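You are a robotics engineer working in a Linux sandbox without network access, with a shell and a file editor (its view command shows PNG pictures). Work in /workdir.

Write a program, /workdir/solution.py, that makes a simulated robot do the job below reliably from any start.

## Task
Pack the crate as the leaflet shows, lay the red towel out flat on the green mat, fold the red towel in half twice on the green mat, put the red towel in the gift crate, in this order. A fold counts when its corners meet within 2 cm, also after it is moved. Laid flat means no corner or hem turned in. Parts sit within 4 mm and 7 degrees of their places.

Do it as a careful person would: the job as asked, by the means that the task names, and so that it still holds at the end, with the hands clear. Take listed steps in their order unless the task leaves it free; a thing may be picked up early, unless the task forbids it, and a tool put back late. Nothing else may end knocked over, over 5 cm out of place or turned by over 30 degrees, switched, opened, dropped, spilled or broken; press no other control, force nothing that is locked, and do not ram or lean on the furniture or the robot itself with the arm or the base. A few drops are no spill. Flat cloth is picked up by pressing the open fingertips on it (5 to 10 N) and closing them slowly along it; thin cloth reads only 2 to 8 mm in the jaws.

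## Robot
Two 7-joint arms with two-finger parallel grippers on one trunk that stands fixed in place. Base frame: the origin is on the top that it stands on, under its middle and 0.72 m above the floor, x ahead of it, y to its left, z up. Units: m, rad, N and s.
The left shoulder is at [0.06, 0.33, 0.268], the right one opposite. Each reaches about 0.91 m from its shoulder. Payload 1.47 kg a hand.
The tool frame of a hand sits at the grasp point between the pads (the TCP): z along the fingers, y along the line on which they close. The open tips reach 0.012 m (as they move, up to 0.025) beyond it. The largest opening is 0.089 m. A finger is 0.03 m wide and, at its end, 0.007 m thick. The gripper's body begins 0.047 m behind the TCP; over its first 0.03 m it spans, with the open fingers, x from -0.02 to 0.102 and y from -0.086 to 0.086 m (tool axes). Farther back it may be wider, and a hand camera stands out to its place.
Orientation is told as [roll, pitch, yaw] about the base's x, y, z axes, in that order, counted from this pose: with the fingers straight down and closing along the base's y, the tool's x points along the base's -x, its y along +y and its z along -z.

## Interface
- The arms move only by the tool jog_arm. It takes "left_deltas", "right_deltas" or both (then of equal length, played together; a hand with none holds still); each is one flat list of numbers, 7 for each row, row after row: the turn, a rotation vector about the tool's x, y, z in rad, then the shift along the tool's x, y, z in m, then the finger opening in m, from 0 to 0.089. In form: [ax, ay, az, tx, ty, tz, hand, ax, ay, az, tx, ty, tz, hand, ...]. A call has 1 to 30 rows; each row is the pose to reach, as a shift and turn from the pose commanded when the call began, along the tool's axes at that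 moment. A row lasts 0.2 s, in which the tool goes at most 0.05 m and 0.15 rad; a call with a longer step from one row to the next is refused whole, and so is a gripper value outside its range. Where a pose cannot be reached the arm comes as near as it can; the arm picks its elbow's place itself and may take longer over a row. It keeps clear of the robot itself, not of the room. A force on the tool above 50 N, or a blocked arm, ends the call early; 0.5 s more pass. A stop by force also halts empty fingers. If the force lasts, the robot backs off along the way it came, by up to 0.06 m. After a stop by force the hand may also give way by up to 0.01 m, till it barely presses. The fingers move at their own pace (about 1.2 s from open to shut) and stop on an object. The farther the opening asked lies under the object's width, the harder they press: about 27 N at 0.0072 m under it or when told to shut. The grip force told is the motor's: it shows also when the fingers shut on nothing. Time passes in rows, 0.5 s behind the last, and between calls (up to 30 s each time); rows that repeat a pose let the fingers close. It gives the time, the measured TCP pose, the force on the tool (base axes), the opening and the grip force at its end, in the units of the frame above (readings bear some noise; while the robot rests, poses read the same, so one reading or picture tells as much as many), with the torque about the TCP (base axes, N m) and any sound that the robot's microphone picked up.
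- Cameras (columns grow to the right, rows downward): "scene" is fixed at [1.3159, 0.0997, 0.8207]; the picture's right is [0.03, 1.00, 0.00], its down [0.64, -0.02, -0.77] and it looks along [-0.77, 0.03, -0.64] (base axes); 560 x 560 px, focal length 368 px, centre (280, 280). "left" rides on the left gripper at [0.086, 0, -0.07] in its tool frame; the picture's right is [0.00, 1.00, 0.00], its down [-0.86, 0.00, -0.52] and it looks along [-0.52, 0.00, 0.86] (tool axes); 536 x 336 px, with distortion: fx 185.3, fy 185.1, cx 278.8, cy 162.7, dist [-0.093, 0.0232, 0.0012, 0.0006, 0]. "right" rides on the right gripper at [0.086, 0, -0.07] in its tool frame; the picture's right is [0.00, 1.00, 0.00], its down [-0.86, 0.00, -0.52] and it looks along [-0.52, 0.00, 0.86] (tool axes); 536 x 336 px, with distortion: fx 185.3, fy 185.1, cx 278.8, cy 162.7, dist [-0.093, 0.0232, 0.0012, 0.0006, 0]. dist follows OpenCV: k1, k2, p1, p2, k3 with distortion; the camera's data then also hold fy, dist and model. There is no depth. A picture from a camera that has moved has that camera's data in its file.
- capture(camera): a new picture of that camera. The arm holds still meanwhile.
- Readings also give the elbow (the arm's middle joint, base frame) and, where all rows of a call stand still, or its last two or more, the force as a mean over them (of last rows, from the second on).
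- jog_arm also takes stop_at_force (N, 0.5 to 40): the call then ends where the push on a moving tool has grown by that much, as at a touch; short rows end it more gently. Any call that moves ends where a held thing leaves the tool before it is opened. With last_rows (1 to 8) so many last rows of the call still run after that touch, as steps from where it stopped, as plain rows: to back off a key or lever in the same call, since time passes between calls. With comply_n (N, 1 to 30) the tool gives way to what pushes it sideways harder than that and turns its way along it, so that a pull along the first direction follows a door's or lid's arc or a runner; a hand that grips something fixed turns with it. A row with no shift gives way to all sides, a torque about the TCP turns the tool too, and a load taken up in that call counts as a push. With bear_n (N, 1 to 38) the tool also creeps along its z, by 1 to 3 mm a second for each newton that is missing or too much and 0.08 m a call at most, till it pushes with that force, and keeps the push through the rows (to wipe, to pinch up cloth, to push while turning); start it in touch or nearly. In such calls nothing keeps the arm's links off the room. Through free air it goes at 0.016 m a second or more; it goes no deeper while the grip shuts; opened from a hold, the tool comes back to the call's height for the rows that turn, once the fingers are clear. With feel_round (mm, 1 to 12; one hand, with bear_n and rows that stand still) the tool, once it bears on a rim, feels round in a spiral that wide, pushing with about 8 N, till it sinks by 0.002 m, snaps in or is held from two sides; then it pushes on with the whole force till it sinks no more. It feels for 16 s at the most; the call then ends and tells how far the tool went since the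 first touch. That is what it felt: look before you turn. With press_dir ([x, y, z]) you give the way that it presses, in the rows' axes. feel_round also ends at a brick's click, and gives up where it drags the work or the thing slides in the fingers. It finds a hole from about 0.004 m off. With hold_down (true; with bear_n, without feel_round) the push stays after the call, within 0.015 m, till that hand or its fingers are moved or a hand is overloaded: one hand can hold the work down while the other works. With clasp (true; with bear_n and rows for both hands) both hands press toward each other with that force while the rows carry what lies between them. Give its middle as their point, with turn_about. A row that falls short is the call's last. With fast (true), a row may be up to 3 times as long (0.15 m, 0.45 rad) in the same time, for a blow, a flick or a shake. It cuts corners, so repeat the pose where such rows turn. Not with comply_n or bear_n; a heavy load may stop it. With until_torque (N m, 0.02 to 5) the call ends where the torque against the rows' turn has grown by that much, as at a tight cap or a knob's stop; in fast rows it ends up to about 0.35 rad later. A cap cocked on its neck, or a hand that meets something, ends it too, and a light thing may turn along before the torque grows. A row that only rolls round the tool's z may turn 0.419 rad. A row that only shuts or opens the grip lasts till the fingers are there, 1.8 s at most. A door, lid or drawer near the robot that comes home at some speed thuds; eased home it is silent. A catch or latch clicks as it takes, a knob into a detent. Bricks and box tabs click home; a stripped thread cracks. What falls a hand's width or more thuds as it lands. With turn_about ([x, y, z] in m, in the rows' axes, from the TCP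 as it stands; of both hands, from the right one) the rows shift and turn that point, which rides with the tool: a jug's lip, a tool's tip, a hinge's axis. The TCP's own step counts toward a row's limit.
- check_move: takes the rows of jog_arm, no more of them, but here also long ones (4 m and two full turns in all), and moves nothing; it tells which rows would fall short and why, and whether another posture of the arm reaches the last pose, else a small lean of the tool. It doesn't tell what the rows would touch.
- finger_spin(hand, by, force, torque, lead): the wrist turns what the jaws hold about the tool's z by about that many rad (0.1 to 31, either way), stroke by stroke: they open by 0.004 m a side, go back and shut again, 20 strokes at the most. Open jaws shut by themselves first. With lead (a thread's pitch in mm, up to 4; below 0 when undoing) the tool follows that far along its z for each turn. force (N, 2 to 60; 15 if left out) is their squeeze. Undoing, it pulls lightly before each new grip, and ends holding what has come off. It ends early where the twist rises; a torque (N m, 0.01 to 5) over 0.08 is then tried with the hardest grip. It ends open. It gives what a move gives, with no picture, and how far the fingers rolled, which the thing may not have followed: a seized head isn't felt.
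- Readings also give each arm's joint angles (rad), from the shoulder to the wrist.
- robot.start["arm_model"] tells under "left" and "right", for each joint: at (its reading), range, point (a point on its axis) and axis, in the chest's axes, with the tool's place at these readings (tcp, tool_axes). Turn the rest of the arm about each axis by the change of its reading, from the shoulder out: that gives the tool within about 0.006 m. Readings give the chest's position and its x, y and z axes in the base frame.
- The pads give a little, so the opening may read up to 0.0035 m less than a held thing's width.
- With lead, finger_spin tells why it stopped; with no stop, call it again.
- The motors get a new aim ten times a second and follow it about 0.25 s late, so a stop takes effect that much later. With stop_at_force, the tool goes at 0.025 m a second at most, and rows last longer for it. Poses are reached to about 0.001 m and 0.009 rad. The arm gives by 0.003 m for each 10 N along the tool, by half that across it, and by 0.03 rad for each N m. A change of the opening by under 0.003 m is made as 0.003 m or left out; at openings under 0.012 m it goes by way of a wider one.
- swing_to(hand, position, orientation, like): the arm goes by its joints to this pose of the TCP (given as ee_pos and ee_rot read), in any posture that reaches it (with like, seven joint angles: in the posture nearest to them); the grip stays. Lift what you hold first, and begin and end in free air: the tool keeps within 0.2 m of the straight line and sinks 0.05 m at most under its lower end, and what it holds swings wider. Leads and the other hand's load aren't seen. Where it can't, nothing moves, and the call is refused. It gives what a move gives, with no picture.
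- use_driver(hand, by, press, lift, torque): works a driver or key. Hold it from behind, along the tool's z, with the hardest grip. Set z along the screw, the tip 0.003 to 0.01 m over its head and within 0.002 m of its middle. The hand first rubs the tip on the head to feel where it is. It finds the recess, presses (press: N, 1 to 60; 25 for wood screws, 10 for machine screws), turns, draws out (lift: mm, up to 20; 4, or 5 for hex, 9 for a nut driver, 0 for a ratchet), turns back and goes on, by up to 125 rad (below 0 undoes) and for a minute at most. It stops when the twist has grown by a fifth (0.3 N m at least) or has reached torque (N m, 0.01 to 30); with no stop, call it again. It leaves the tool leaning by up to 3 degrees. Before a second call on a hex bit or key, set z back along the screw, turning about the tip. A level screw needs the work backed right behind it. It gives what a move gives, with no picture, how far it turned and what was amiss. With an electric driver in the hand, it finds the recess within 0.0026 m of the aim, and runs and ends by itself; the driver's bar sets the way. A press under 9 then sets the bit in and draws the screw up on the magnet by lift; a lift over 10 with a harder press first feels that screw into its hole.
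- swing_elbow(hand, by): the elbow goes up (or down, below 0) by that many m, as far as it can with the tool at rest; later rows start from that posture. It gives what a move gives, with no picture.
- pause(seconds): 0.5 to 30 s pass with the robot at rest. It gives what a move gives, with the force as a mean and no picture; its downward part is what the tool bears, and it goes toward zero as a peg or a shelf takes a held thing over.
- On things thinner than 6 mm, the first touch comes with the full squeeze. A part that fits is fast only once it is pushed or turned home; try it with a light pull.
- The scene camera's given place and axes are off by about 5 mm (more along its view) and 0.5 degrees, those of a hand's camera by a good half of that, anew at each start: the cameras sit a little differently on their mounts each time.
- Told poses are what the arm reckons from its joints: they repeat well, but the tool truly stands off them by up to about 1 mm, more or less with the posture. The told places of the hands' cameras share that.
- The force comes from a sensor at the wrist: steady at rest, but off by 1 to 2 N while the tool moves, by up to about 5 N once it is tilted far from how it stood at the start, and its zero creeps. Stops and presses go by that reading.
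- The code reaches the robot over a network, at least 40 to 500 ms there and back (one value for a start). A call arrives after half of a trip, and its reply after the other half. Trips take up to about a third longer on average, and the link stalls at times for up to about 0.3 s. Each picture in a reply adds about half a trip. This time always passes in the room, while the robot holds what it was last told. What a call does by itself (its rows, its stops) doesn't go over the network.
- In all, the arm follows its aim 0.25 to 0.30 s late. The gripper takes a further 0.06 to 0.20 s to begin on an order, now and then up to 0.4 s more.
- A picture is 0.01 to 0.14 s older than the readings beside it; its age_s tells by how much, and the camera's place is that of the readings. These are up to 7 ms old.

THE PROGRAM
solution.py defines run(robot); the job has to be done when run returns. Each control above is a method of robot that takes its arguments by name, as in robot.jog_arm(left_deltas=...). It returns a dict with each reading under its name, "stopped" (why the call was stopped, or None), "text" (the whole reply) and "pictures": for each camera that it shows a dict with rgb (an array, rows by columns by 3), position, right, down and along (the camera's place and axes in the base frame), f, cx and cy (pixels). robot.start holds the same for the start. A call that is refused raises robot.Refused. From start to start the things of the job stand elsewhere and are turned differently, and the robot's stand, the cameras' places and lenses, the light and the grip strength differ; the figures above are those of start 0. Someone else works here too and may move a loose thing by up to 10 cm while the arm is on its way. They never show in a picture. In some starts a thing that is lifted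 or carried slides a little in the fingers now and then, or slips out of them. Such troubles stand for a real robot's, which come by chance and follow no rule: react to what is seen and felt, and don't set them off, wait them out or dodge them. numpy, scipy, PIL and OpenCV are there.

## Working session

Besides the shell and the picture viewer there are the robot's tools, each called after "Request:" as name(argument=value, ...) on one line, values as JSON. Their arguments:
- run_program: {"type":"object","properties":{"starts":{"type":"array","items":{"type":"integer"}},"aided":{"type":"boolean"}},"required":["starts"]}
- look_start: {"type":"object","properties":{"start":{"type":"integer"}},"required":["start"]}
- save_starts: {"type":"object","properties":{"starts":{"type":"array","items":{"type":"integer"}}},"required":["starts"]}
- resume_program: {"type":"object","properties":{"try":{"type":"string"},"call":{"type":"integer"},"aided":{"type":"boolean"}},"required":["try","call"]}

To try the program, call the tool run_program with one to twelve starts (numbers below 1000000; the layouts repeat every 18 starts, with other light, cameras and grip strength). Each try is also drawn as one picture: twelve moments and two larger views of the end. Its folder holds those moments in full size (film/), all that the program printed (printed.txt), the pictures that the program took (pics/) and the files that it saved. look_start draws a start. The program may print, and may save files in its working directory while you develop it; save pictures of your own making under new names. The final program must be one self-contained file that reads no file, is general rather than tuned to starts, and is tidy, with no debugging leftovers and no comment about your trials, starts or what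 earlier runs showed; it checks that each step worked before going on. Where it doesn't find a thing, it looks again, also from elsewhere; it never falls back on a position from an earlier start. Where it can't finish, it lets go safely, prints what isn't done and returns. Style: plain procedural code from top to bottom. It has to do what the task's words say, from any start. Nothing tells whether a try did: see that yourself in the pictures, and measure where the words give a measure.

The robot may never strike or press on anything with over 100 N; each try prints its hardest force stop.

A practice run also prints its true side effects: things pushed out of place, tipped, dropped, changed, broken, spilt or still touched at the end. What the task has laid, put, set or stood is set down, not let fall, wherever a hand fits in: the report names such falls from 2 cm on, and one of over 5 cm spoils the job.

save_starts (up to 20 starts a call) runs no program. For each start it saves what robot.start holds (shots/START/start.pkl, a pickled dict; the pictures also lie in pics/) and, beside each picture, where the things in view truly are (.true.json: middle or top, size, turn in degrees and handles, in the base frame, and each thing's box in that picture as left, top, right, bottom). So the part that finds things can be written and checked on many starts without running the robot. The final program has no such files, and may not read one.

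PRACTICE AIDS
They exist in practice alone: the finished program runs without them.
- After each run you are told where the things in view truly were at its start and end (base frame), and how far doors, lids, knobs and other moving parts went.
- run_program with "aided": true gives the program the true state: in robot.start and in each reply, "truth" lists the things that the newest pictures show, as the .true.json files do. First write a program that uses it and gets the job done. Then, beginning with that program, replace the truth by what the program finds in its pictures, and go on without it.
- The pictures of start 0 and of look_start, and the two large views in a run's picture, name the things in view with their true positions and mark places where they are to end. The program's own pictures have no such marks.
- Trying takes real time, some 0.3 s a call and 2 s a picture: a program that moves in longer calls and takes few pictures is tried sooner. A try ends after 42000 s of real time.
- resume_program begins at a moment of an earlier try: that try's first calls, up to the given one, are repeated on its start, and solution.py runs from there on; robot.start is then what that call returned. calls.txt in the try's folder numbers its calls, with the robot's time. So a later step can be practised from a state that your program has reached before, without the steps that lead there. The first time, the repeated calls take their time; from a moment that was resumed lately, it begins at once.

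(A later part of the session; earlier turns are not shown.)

View /workdir/viz/a.png

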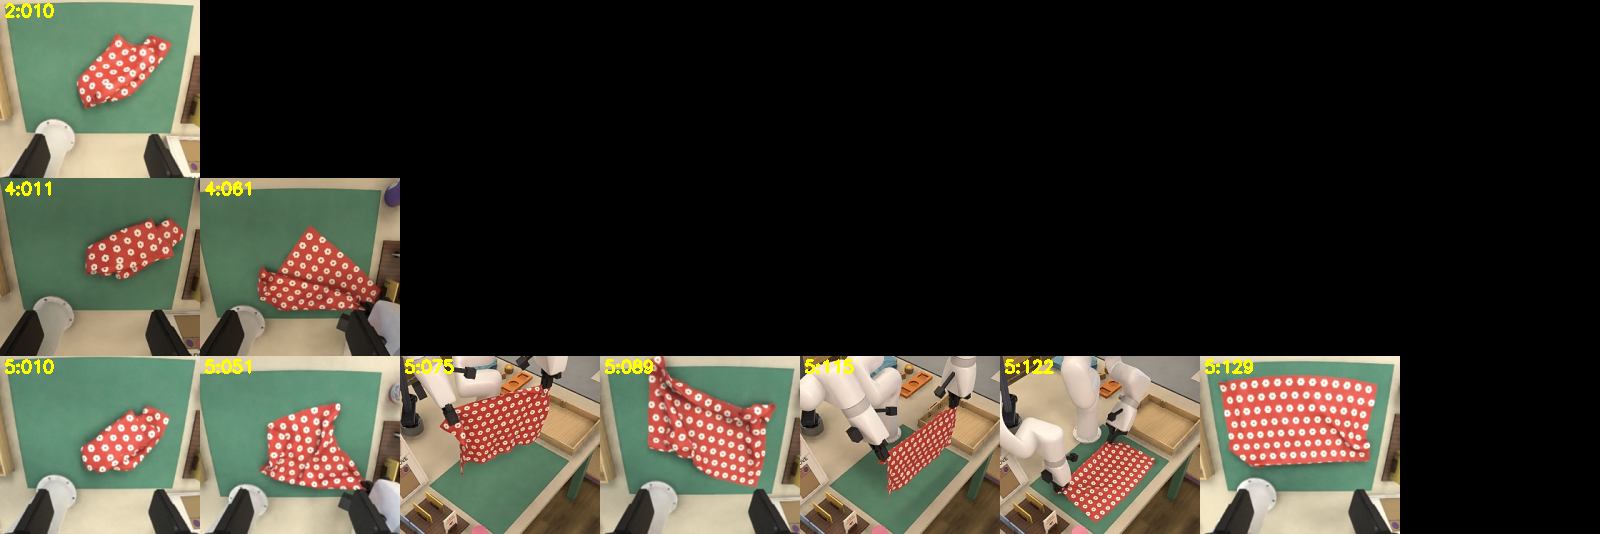

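```bash
cd /workdir && ls && wc -l src/*.py dev/*.py && cat src/a_motion.py
```

```text
crop.py
dev
lg.py
mont.py
multi.py
pics
runs
shots
show.py
solution.py
src
start0
tl.sh
viz
  240 src/a_motion.py
  206 src/b_vision.py
  130 src/c_things.py
  268 src/d_pack.py
  323 src/e_towel.py
   93 dev/fit.py
   74 dev/h.py
   40 dev/kin.py
   33 dev/leaf.py
   24 dev/off.py
    9 dev/t1.py
    7 dev/t2.py
   21 dev/t3.py
   31 dev/tools.py
  107 dev/x.py
 1606 total
"""Packs the gift crate, lays the towel flat, folds it twice and puts it into the crate."""
import cv2
import numpy as np
from scipy import ndimage
from scipy.optimize import least_squares
from scipy.spatial.transform import Rotation
from scipy.special import expit

UP = np.array([0.0, 0.0, 1.0])
DOWN_POSE = np.diag([-1.0, 1.0, -1.0])      # tool axes at roll = pitch = yaw = 0
CAMERA_AT = np.array([0.086, 0.0, -0.07])   # hand camera, in the tool frame
CAMERA_AXES = np.array([[0, 1, 0], [-0.8558, 0, -0.5173], [-0.5173, 0, 0.8558]]).T
HANDS = ("left", "right")
OPEN = 0.089
WRIST = 0.247          # how far the wrist lies behind the grasp point
SAFE_HEIGHT = 0.34     # of a hand that passes over the leaflet

state = {}      # the robot, its last readings, the openings asked and what was found so far


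class Trouble(Exception):
    """A step could not be finished."""


# ---------------------------------------------------------------- geometry

def turn(vector):
    return cv2.Rodrigues(np.asarray(vector, float))[0]


def turn_between(a, b):
    """Rotation vector, in base axes, that takes the axes a to the axes b."""
    return Rotation.from_matrix(b @ a.T).as_rotvec()


def along(angle):
    return np.array([np.cos(angle), np.sin(angle), 0.0])


def heading(vector):
    return np.arctan2(vector[1], vector[0])


def norm(vector):
    return float(np.linalg.norm(vector))


def unit(vector):
    return vector / max(norm(vector), 1e-9)


def wrap(angle, period=2 * np.pi):
    return (angle + period / 2) % period - period / 2


def at_height(point, z):
    return np.array([point[0], point[1], z])


def tool_axes(yaw, lean=(0, 0, 0)):
    """Fingers down at that yaw, then tipped toward the level vector lean by its length."""
    return turn(np.cross(lean, UP)) @ turn(yaw * UP) @ DOWN_POSE


def yaw_and_lean(axes):
    fingers = axes[:, 2]
    lean = unit(at_height(fingers, 0)) * np.arccos(np.clip(-fingers[2], -1, 1))
    return heading(-(turn(np.cross(UP, lean)) @ axes)[:, 0]), lean


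# ---------------------------------------------------------------- moving the arms

def pose(hand):
    now = state["now"]
    axes = Rotation.from_euler("xyz", now[hand + "_ee_rot"]).as_matrix() @ DOWN_POSE
    return np.array(now[hand + "_ee_pos"]), axes


def aim(hand):
    return state["aim"].get(hand) or pose(hand)


def opening(hand):
    return state["now"][hand + "_gripper_width"]


def force(hand):
    return np.array(state["now"][hand + "_force"])


def wrench(hand):
    return np.array([state["now"][hand + "_force"], state["now"][hand + "_ft_torque"]])


def shoulder(hand):
    return state["shoulder"][hand]


def wrist_reach(hand, place, axes):
    return norm(place - WRIST * axes[:, 2] - shoulder(hand))


def cramped(hand, place, axes):
    """Whether a pose brings the wrist so near the shoulder that the elbow has to swing down."""
    return wrist_reach(hand, place, axes) < 0.2


def deltas(hand, rows):
    """Rows of (place, axes, opening) in the form that the arm takes; turns may pass half a round."""
    (here, axes), flat, last = aim(hand), [], np.zeros(3)
    for place, row_axes, width in rows:
        twist = axes.T @ turn_between(axes, row_axes)
        last = min(twist, twist - 2 * np.pi * unit(twist), key=lambda other: norm(other - last))
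        flat += [*last, *(axes.T @ (place - here)), width]
    return {hand + "_deltas": [float(value) for value in flat]}


def play(paths, **options):
    """Runs rows of (place, axes[, opening]) for one or both hands; tells whether it was stopped."""
    if any(cramped(hand, *row[:2]) and not cramped(hand, *aim(hand)) for hand in paths for row in paths[hand]):
        raise Trouble("a hand would come too near its own base")
    count = max(len(rows) for rows in paths.values())
    for first in range(0, count, 30):
        orders = {}
        for hand, rows in paths.items():
            part = []
            for row in (rows + rows[-1:] * count)[first:min(first + 30, count)]:
                if len(row) > 2:
                    state["asked"][hand] = row[2]
                part.append((*row[:2], state["asked"][hand]))
            orders.update(deltas(hand, part))
            state["aim"][hand] = part[-1][:2]
        state["now"] = state["robot"].jog_arm(**orders, **options)
        for hand in paths:
            follow_aim(hand, bool(state["now"]["stopped"] or "bear_n" in options))
        if state["now"]["stopped"] or "out of reach" in state["now"]["text"]:
            return True
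    return False


def follow_aim(hand, lost):
    """Keeps track of the commanded pose, which the readings only show in coarse steps."""
    (place, axes), (true_place, true_axes) = aim(hand), pose(hand)
    shift, twist = true_place - place, turn_between(axes, true_axes)
    lost = lost or norm(shift) > 0.01 or norm(twist) > 0.06
    share = 1.0 if lost else 0.2 if norm(force(hand)) < 1.5 else 0.0
    state["aim"][hand] = place + share * shift, turn(share * twist) @ axes


def line(start, end, step=0.04, count=None):
    shift, twist = end[0] - start[0], turn_between(start[1], end[1])
    count = count or int(max(norm(shift) / step, norm(twist) / 0.13)) + 1
    return [(start[0] + shift * k / count, turn(twist * k / count) @ start[1])
            for k in range(1, count + 1)]


def polar(hand, place, axes):
    """A pose about the shoulder. The yaw is counted so that the last joint never meets its stop."""
    out = place - shoulder(hand)
    bearing = heading(out)
    yaw, lean = yaw_and_lean(axes)
    return np.r_[norm(out[:2]), bearing, place[2], (yaw - bearing) % (2 * np.pi),
                 (turn(-bearing * UP) @ lean)[:2]]


def arc(hand, start, end, step=0.04):
    """Rows that lead round the arm's own base instead of past it."""
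    a, b = polar(hand, *start), polar(hand, *end)
    wrist = np.pi - state["wrist sense"][hand] * state["now"][hand + "_joint angles"][6]
    a[3] = wrist + wrap(a[3] - wrist)
    for count in range(1, 300):
        rows = []
        for k in range(count + 1):
            reach, bearing, z, yaw, lean_x, lean_y = a + (b - a) * k / count
            rows.append((at_height(shoulder(hand) + reach * along(bearing), z),
                         tool_axes(yaw + bearing, turn(bearing * UP) @ [lean_x, lean_y, 0])))
        if all(norm(q[0] - p[0]) < step and norm(turn_between(p[1], q[1])) < 0.13
               for p, q in zip(rows, rows[1:])):
            return rows[1:]


def move(hand, place, axes=None, width=None, step=0.04, **options):
    if width is not None:
        state["asked"][hand] = width
    start = aim(hand)
    return play({hand: line(start, (place, start[1] if axes is None else axes), step)}, **options)


def travel(hand, place, axes, height, width=None):
    """Up to a clear height, round the base, and down to the place."""
    if width is not None:
        state["asked"][hand] = width
    start = aim(hand)
    lifted = (at_height(start[0], max(height, start[0][2])), start[1])
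    above = (at_height(place, max(height, place[2])), axes)
    rows = line(start, lifted) if height > start[0][2] + 0.002 else []
    rows += arc(hand, lifted, above)
    rows += line(above, (place, axes)) if above[0][2] > place[2] + 0.002 else []
    if play({hand: rows}):
        raise Trouble(f"the {hand} arm could not go where it was sent")
    raise_elbow(hand)


def descend(hand, z, touch, step=0.005):
    """Straight down to z, or till the push has grown by touch; tells whether it met something."""
    place, axes = aim(hand)
    touched = move(hand, at_height(place, z), step=step, stop_at_force=touch)
    if touched:
        place, axes = line((place, axes), pose(hand), count=2)[0]
        state["aim"][hand] = at_height(place, pose(hand)[0][2]), axes
    return touched


def rise(hand, z):
    move(hand, at_height(aim(hand)[0], max(z, aim(hand)[0][2])))


def set_fingers(hand, width):
    play({hand: [(*aim(hand), width)]})


def can_reach(hand, place, axes):
    rows = arc(hand, aim(hand), (at_height(place, max(place[2], 0.15)), axes))
    rows = rows[::-1][::len(rows) // 10 + 1][::-1] + [(place, axes)]
    orders = deltas(hand, [(*row, state["asked"][hand]) for row in rows])
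    return "short" not in state["robot"].check_move(**orders)["text"]


def wrist_turn(hand, place, yaw):
    """How far a yaw at that place turns the wrist from the middle of its range."""
    return abs(wrap(yaw - heading(place - shoulder(hand)) - np.pi))


def raise_elbow(hand):
    """Brings an elbow that has swung out sideways back over the line from shoulder to wrist."""
    place, axes = pose(hand)
    sideways = np.cross(UP, unit(at_height(place - WRIST * axes[:, 2] - shoulder(hand), 0)))
    if abs((np.array(state["now"][hand + "_elbow"]) - shoulder(hand)) @ sideways) > 0.06:
        state["now"] = state["robot"].swing_elbow(hand=hand, by=0.3)
        follow_aim(hand, True)
```

```bash
cd /workdir && cat src/e_towel.py && cat dev/h.py && cat solution.py
```

```text
# ---------------------------------------------------------------- seeing the towel

TOWEL = np.array([0.395, 0.275])
MAP_CELL = 0.002


def way(u, v):
    """A level vector: u along the mat toward the robot's left, v across it away from the robot."""
    return u * along(state["mat"][2]) + v * along(state["mat"][2] - np.pi / 2)


def on_mat(u, v, z=0.0):
    return at_height(state["mat"], MAT_TOP + z) + way(u, v)


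def disc(radius):
    return cv2.getStructuringElement(cv2.MORPH_ELLIPSE, (2 * radius + 1,) * 2)


def largest_part(mask):
    parts, count = ndimage.label(mask)
    return parts == 1 + np.argmax(np.bincount(parts.ravel(), minlength=2)[1:])


def cloth_on(picture, points):
    """Which points of a grid with 2 mm between them the towel covers, its white flowers included."""
    hue, saturation, value = np.moveaxis(picture["hsv"], -1, 0)
    red = coloured(picture, "red") & picture["free"]
    pale = (saturation < 0.45) & (value > 0.55) & ~coloured(picture, "green") & picture["free"]
    red, pale = np.moveaxis(sample(np.dstack([red, pale]), project(picture, points)) > 0.5, -1, 0)
    red = cv2.morphologyEx(red.astype(np.uint8), cv2.MORPH_OPEN, disc(1))
    parts, count = ndimage.label(pale)
    flowers = pale & (np.bincount(parts.ravel()) < 200)[parts]
    cloth = cv2.morphologyEx(red | flowers, cv2.MORPH_CLOSE, disc(3))
    return ndimage.binary_fill_holes(largest_part(cloth & cv2.dilate(red, disc(7))))


def towel_map(centre):
    """A grid on the table and the towel's part of it, as the left hand sees it from above that place."""
    travel("left", *viewpoint(at_height(centre, 0.36), heading(way(0, -1)), 0.2), 0.2, OPEN)
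    cells = grid(centre, 0.4, MAP_CELL) + (MAT_TOP + 0.002) * UP
    cloth = cloth_on(look("left"), cells)
    note("map", corners())
    return cells, cloth


def peaks(cells, cloth):
    """The sharp points of the towel's outline, sharpest first, each with the way into the cloth."""
    filled = cv2.filter2D(cloth * 1.0, -1, disc(13) / disc(13).sum())
    filled[~cloth] = 1
    sharp = (filled < 0.42) & (filled == ndimage.minimum_filter(filled, 21))
    found = []
    for tip in cells[sharp][np.argsort(filled[sharp])]:
        near = cells[cloth & (np.linalg.norm(cells - tip, axis=-1) < 0.04)]
        found.append((tip, unit(near.mean(0) - tip)))
    return found


def frame_of(cells, cloth):
    """The middle of the least rectangle round the towel, its axes (near u and v) and its sides."""
    middle, sides, angle = cv2.minAreaRect(cells[cloth][:, :2].astype(np.float32))
    yaw = state["mat"][2] + wrap(np.radians(angle) - state["mat"][2], np.pi / 2)
    axes = np.array([along(yaw), along(yaw - np.pi / 2)])
    spread = cells[cloth] @ axes.T
    low, high = np.percentile(spread, [1.5, 98.5], axis=0)
    return at_height((low + high) / 2 @ axes, MAT_TOP), axes, (high - low) / 0.97


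# ---------------------------------------------------------------- taking hold of it

SPAN = 0.045        # of the fingers when they pinch up a ridge
PRESS = 7.0


def tip_length(width):
    """How far the fingertips reach beyond the grasp point at an opening."""
    return np.interp(width, [0.015, 0.03, 0.045, 0.06, 0.075, OPEN], [0.025, 0.0247, 0.0235, 0.0212, 0.0172, 0.012])


def reaching(hand, place, facing, lean=0.0, level=False):
    """Fingers down with the camera on the side of facing, tipped toward it by lean or as the reach asks.

    With level, the two fingertips stay equally high.
    """
    out = unit(at_height(place - shoulder(hand), 0))
    far = not level and wrist_reach(hand, place, DOWN_POSE) > 0.5
    for more in sorted(np.arange(-1.3, 1.31, 0.05), key=abs):
        axes = tool_axes(heading(-facing), lean * facing + more * (out if far else facing))
        if 0.22 < wrist_reach(hand, place, axes) < (0.7 if level else 0.66):
            return axes
    raise Trouble(f"the {hand} hand cannot reach the towel")


def gather(hand, middle, facing, span=SPAN, end=0.0, lean=0.0, drift=(0, 0, 0)):
    """Presses the open fingertips on the cloth to both sides of middle and closes them slowly to end.

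    With drift, the way from one finger to the other, that other finger stays in place.
    """
    axes = reaching(hand, at_height(middle, 0.03), facing, lean, level=True)

    def row(width, z):
        tips = at_height(middle + (span - width) / 2 * np.array(drift), z)
        return tips - tip_length(width) * axes[:, 2], axes, width

    travel(hand, *row(span, 0.065)[:2], 0.12, span)
    descend(hand, 0.042, 3.0) or descend(hand, 0.015, 3.0, step=0.0015)
    z = (aim(hand)[0] + tip_length(span) * axes[:, 2])[2]
    widths = np.r_[[span] * 3, np.arange(span, max(end, 0.009), -0.005), [end] * 3]
    for _ in range(3):
        if not play({hand: [row(width, z) for width in widths]}, bear_n=PRESS):
            break
        widths = widths[(widths < opening(hand) - 0.003) | (widths == end)]
        z = (aim(hand)[0] + tip_length(opening(hand)) * axes[:, 2])[2]
    rise(hand, aim(hand)[0][2] + 0.012)
    note("gathered", hand, mm(middle), opening(hand), state["now"][hand + "_grip_force"])


def holds_cloth(hand):
    return opening(hand) > 0.0004


def pinch(hand, middle, facing, **options):
    gather(hand, middle, facing, **options)
    if not holds_cloth(hand):
        raise Trouble(f"the {hand} hand did not get hold of the towel")


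def pinch_tip(tip, inward, toward):
    """The left hand pinches a ridge across a point of the outline, its camera on the side of toward."""
    side = np.cross(inward, UP)
    pinch("left", tip + 0.042 * inward, side * np.sign(side @ toward), span=0.05)


def pinch_hem(right, left, inward):
    """Each hand pinches a ridge along the hem, just inside its corner; both then lift it a little."""
    hem = unit(left - right)
    inward = np.cross(hem, UP) * np.sign(np.cross(hem, UP) @ inward)
    pinch("left", left - 0.028 * hem + 0.04 * inward, -hem)
    pinch("right", right + 0.028 * hem + 0.04 * inward, hem)
    length = norm(aim("left")[0] - aim("right")[0]) - 0.015
    hold_out(at_height(aim("right")[0], 0.14), hem, length)
    return length


def carry(goals, step=0.03):
    """Moves the hands together in straight lines to their (place, axes)."""
    count = max(len(line(aim(hand), goal, step)) for hand, goal in goals.items())
    if play({hand: line(aim(hand), goal, count=count) for hand, goal in goals.items()}):
        raise Trouble("the towel could not be carried on")
    for hand in goals:
        raise_elbow(hand)


def hold_out(right, direction, length, step=0.03):
    """Carries the towel till the right hand is at right and the left one that far from it."""
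    direction = unit(direction)
    left = right + length * direction
    carry({"right": (right, reaching("right", right, direction)),
           "left": (left, reaching("left", left, -direction))}, step)


def tighten(longest):
    """Draws the hands apart till the towel pulls at them; gives the length of cloth between them."""
    right, direction = aim("right")[0], unit(aim("left")[0] - aim("right")[0])
    slack = (force("right") - force("left")) @ direction / 2
    for length in np.arange(norm(aim("left")[0] - right) + 0.01, longest, 0.01):
        move("left", right + length * direction)
        if (force("right") - force("left")) @ direction / 2 > slack + 1.0:
            note("taut", length, corners())
            return length - 0.012
    raise Trouble("the towel does not hang from both hands")


def let_go(hands=HANDS, width=0.03):
    play({hand: [(*aim(hand), width)] for hand in hands})
    play({hand: line(aim(hand), (aim(hand)[0] - 0.08 * aim(hand)[1][:, 2], aim(hand)[1]), count=3)
          for hand in hands})


# ---------------------------------------------------------------- laying it flat

def pointing(hand):
    """The way that a hand points when it holds the towel in the air."""
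    return heading(state["hanging"] - shoulder(hand)) - (1.0 if hand == "left" else 0.0)


def level_hand(hand, lean=1.4):
    return tool_axes(pointing(hand) + np.pi, lean * along(pointing(hand)))


def farthest_seen(picture, top):
    """The towel's point that seems farthest from top, taken to lie in the upright plane under it."""
    across = np.cross(UP, unit(at_height(top - camera(picture)[0], 0)))
    plane = (top + np.arange(-0.2, 0.2, MAP_CELL)[:, None] * across
             - np.arange(0, 0.65, MAP_CELL)[:, None, None] * UP)
    points = plane[cloth_on(picture, plane)]
    if len(points) < 300:
        raise Trouble("the towel does not hang from the hand")
    return points[np.argmax(np.linalg.norm((points - top) * [1.3, 1.3, 1], axis=1))]


def matched_point(pictures, seen):
    """Moves a point along the last picture's line of sight to where all show the same pattern round it."""
    eye = camera(pictures[-1])[0]
    offsets = grid((0, 0), 0.04, MAP_CELL).reshape(-1, 3)
    patch = seen + offsets[:, :1] * np.cross(UP, unit(seen - eye)) + offsets[:, 1:2] * UP
    scales = np.arange(0.45, 1.55, 0.01)
    patches = eye + scales[:, None, None] * (patch - eye)
    reds = [sample(cv2.GaussianBlur(coloured(picture, "red") * 1.0, (0, 0), 2.5), project(picture, patches))
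            for picture in pictures]
    weights = np.exp(-(offsets ** 2).sum(1) / (2 * 0.02 ** 2))
    unlike = sum((red - reds[-1]) ** 2 @ weights for red in reds[:-1])
    return eye + scales[np.argmin(unlike)] * (seen - eye)


def lowest_corner(top):
    """Where the lowest corner is of the towel that hangs from top, from views of the right hand."""
    ahead, aside = along(pointing("right")), along(pointing("right") + np.pi / 2)
    tip, pictures = top - 0.28 * UP, []
    for side in (0.0, -0.05, 0.05, 0.0):
        z = max(tip[2], 0.43)
        travel("right", at_height(top, z) - 0.17 * ahead + side * aside, level_hand("right"), 0.0, OPEN)
        pictures.append(look("right"))
        tip = farthest_seen(pictures[-1], top)
    return matched_point(pictures[1:], tip)


def take_lowest():
    """Takes the lowest corner of the towel that the left hand holds up; gives the length between."""
    top = pose("left")[0]
    tip = lowest_corner(top)
    note("lowest", mm(tip), norm(top - tip), corners())
    grip = tip + 0.012 * UP
    lean = np.interp(grip[2], [0.33, 0.41, 0.5], [1.1, 1.4, 1.75])     # keeps the wrist above the leaflet
    move("right", grip - 0.09 * along(pointing("right")), level_hand("right", lean))
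    move("right", grip, step=0.02)
    set_fingers("right", 0.0)
    if not holds_cloth("right"):
        raise Trouble("the hanging corner was missed")
    return norm(top - tip)


def stretch_out(cells, cloth):
    """Lifts the towel by a tip, takes the corner that then hangs lowest, and lays it down between the two."""
    middle = cells[cloth].mean(0)
    tips = [peak for peak in peaks(cells, cloth) if 0.24 < norm((peak[0] - shoulder("left"))[:2]) < 0.7]
    tip, inward = max(tips, key=lambda peak: norm(peak[0] - middle))
    pinch_tip(tip, inward, tip - shoulder("left"))
    travel("left", at_height(state["hanging"], 0.87), level_hand("left", 1.55), 0.5)
    state["now"] = state["robot"].pause(seconds=3.0)
    length = take_lowest() - 0.02
    hold_out(on_mat(-0.21, 0.08, 0.38), way(1, 0.5), length)
    length = tighten(length + 0.08)
    hold_out(on_mat(-0.21, 0.08, 0.24), way(1, 0.5), length)
    hold_out(on_mat(-0.21, -0.11, 0.06), way(1, 0.2), length, step=0.02)
    let_go(["left"], 0.05)
    return length


def hem_end(found, corner, shortest):
    """The far end of the hem that runs from a corner along the towel's right side."""
    ends = [peak for peak in found if shortest < norm(peak[0] - corner) < 0.41]
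    note("ends", mm(corner), [mm(tip) for tip, _ in ends])
    if not ends:
        raise Trouble("no corner of the towel lies free")
    return min(ends, key=lambda peak: unit(peak[0] - corner) @ way(1, 0))


def take_outer_hem():
    """The left hand takes the end of the outermost hem from the right hand's corner, as nothing can lie over it."""
    held = at_height(pose("right")[0], MAT_TOP)
    pinch_tip(*hem_end(peaks(*towel_map(on_mat(-0.03, 0.06))), held, 0.19), way(-1, -1))
    hem = at_height(aim("left")[0] - aim("right")[0], 0)
    hold_out(on_mat(-0.19, -0.1, 0.2), hem, norm(hem))
    hold_out(on_mat(-0.19, -0.04, 0.42), way(1, 0.45), norm(hem))
    return tighten(TOWEL[0] + 0.02)


def change_to_long_hem(length):
    """Drags the towel down by its short hem, toward the robot, and takes the long hem that then lies open."""
    hold_out(on_mat(-0.2, 0.15, 0.42), way(1, 0.2), length)
    hold_out(on_mat(-0.2, 0.15, 0.36), way(1, 0.2), length, step=0.02)
    hold_out(on_mat(-0.16, -0.13, 0.13), way(1, 0.45), length, step=0.02)
    hold_out(on_mat(-0.15, -0.17, 0.06), way(1, 0.7), length, step=0.02)
    let_go(["left"], 0.05)
    carry({"right": (on_mat(-0.15, -0.195, 0.032), aim("right")[1])}, 0.015)
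    let_go(["right"], 0.05)
    found = peaks(*towel_map(on_mat(-0.03, 0.04)))
    near = min((tip for tip, _ in found), key=lambda tip: norm(tip - on_mat(-0.16, -0.2)))
    length = pinch_hem(near, hem_end(found, near, 0.24)[0], way(1, 0))
    hold_out(on_mat(-0.17, -0.14, 0.32), way(0.3, 1), length)
    hold_out(on_mat(-0.17, -0.14, 0.32), way(1, 0.45), length)
    return tighten(TOWEL[0] + 0.02)


def lay_away(length):
    """Drags the towel down away from the robot, so that the hem that hung free lies clean on the near side."""
    hold_out(on_mat(-0.17, -0.14, 0.32), way(1, 0.45), length)
    hold_out(on_mat(-0.17, -0.14, 0.24), way(1, 0.45), length, step=0.02)
    hold_out(on_mat(-0.17, 0.04, 0.1), way(1, 0.4), length, step=0.02)
    hold_out(on_mat(-0.17, 0.04, 0.055), way(1, 0.35), length, step=0.02)
    let_go(width=0.05)
    stand_by("right")


def lay_flat(cells, cloth):
    """Takes the near long hem and drags the towel flat on the mat without turning it over."""
    found = [tip for tip, _ in peaks(cells, cloth)]
    right, left = (min(found, key=lambda tip: tip @ way(side, 1.2)) for side in (1, -1.6))
    note("hem", mm(right), mm(left), norm(left - right))
    if abs(norm(left - right) - TOWEL[0]) > 0.06:
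        raise Trouble("no long hem of the towel lies free")
    length = pinch_hem(right, left, way(0, 1))
    hold_out(on_mat(-0.175, 0.05, 0.3), way(1, 0.1), length)
    length = tighten(TOWEL[0])
    shot()
    hold_out(on_mat(-0.175, 0.19, 0.3), way(1, 0), length)
    hold_out(on_mat(-0.175, 0.19, 0.225), way(1, 0), length, step=0.02)
    hold_out(on_mat(-0.175, 0.0, 0.08), way(1, 0), length, step=0.02)
    hold_out(on_mat(-0.175, -0.07, 0.034), way(1, 0), length, step=0.01)
    shot()
    let_go(width=0.05)
    stand_by("right")
"dev harness: builds the solution from src/ and logs each call"
import glob,time,numpy as np,pickle
np.set_printoptions(precision=4,suppress=True,linewidth=170)
LOG=[]
class Spy:
    def __init__(s,robot): s.r=robot; s.Refused=robot.Refused; s.start=robot.start; s.truth=robot.start.get('truth'); s.f=open('log.txt','a'); s.n=0
    def __getattr__(s,name):
        def call(**kw):
            t=time.time(); s.n+=1
            try: r=getattr(s.r,name)(**kw)
            except s.r.Refused as e:
                print(s.n,name,'REFUSED',e,file=s.f,flush=True); raise
            if 'truth' in r: s.truth=r['truth']
            if name=='capture': print(s.n,name,kw,file=s.f,flush=True); return r
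            if name=='check_move': print(s.n,name,r['text'],file=s.f,flush=True); return r
            extra=[l for l in r['text'].split('\n') if not l.startswith(('time_s','left_','right_','chest','left joints','right joints'))]
            hs=[h for h in('left','right') if h+'_deltas' in kw or kw.get('hand')==h] or ['left','right']
            o={k:v for k,v in kw.items() if 'deltas' not in k and k not in('like','position','orientation','hand')}
            for h in hs:
                print(f"{s.n} {name[:5]} t={r['time_s']} ({time.time()-t:.0f}) {h[0]} n={len(kw.get(h+'_deltas',[]))//7} p={r[h+'_ee_pos']} r={r[h+'_ee_rot']} F={r[h+'_force']} T={r[h+'_ft_torque']} w={r[h+'_gripper_width']} g={r[h+'_grip_force']} q={np.round(r[h+'_joint angles'],2).tolist()}",o or '',extra or '',file=s.f,flush=True)
            return r
        return call
    def note(s,*a): print('#',*a,file=s.f,flush=True)
def source(): return '\n\n'.join(open(f).read() for f in sorted(glob.glob('/workdir/src/*.py')))
exec(compile(source(),'src','exec'),globals())
def init(robot):
    spy=Spy(robot); st=robot.start
    state.update(robot=spy,now=st,aim={},places={},chance=np.random.default_rng(0),mount={h:np.zeros(6) for h in HANDS},gains={h:np.ones(3) for h in HANDS},asked={h:(min(OPEN,st[h+'_gripper_width']) if st[h+'_grip_force']<3 else 0.0) for h in HANDS},
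        shoulder={'left':np.array([.06,.33,.268]),'right':np.array([.06,-.33,.268])})
    mod=pickle.load(open('/workdir/shots/0/start.pkl','rb'))['arm_model']
    state['wrist sense']={h:np.sign(np.dot(mod[h]['axis'][6],mod[h]['tool_axes'][2])) for h in HANDS}
    return spy
def note(*a): state['robot'].note(*a)
def thing(name): return [t for t in state['robot'].truth if t['name']==name]
s_=np.sqrt(.5); U=np.array([-s_,s_,0]); V=np.array([s_,s_,0]); MAT=np.array([0.29,0.368,0.003])
def M(u,v,z=0.): return MAT+u*U+v*V+z*UP
def toM(p): d=np.array(p)-MAT; return np.array([d@U,d@V,d[2]])
rad=np.radians
def corners():
    t=thing('red towel')
    return (' '.join('(%d,%d,%d)'%tuple(np.round(toM(c)*1e3)) for c in t[0]['own_corners']),t[0]['lies_open'],t[0]['top_z']) if t else None
def packed(robot):
    r=init(robot); state.update(pickle.load(open('/workdir/dev/state0.pkl','rb')))
    state['mat']=np.array([0.29,0.368,rad(135)]); state['hanging']=M(-0.15,0.05); return r
def shot(c='scene'):
    state['robot'].capture(camera=c); note('towel',corners())
def bare(robot):
    r=init(robot); state['mat']=np.array([0.29,0.368,rad(135)]); state['hanging']=M(-0.15,0.02)
    P=look_round({'right':[40]}); park('right'); P+=look_round({'left':[15]}); balance_colours(P); return r
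def guarded(f):
    def run(robot):
        try: f(robot)
        except Exception as e:
            import traceback; note('FAILED',repr(e),[(x.name,x.lineno) for x in traceback.extract_tb(e.__traceback__)][1:5])
    return run

def mm(p): return '(%d,%d,%d)'%tuple(np.round(toM(p)*1e3))
def stroke(hand,a,b,axes,gap):
    off=-0.025*axes[:,2]+(gap+0.007*abs(axes[2,1])+0.015*abs(axes[2,0]))*UP
    move(hand,a+off+0.05*UP,axes,0.0); move(hand,a+off,step=0.015)
    move(hand,b+off,step=0.01); move(hand,b+off-0.04*axes[:,2]); shot(hand)
def resumed(robot):
    r=packed(robot); state['mount']['left'][:]=0; state['gains']={h:np.ones(3) for h in HANDS}; return r
def tilt(axes,lean): return turn(np.cross(lean,UP))@axes
def ext(w): return np.interp(w,[0.015,0.03,0.045,0.06,0.075,0.089],[0.025,0.0247,0.0235,0.0212,0.0172,0.0121])
def spread():
    c=np.array(thing('red towel')[0]['own_corners']); return round(1e3*max(norm(a-b) for a in c for b in c))
def sweep(hand,middle,axes,span,end=0.0,shift=np.zeros(3),press=7):
    tips=lambda w,z: at_height(middle+(span-w)/2*shift,z)-ext(w)*axes[:,2]
    travel(hand,tips(span,0.03),axes,0.12,span); descend(hand,0.015,3,step=0.0015)
    z=(aim(hand)[0]+ext(span)*axes[:,2])[2]
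    ws=np.r_[[span]*3,np.linspace(span,end,int((span-end)/0.005)+1)[1:],[end]*2]
    play({hand:[(tips(w,z),axes,w) for w in ws]},bear_n=press); note('swept',hand,opening(hand),force(hand),state['now'][hand+'_grip_force'])
    rise(hand,0.045)
import sys; sys.path.insert(0,'/workdir')
from dev.h import *
@guarded
def run(robot):
    r=bare(robot)
    stretch_out(*towel_map(on_mat(0,0.03)))
    length=take_outer_hem(); shot()
    if length<0.3:
        length=change_to_long_hem(length); shot()
    lay_away(length)
    lay_flat(*towel_map(on_mat(0,0.05)))
    m=towel_map(on_mat(0,0.04)); f=frame_of(*m); note('flat',mm(f[0]),f[2],m[1].sum()*4e-6/f[2].prod())
```

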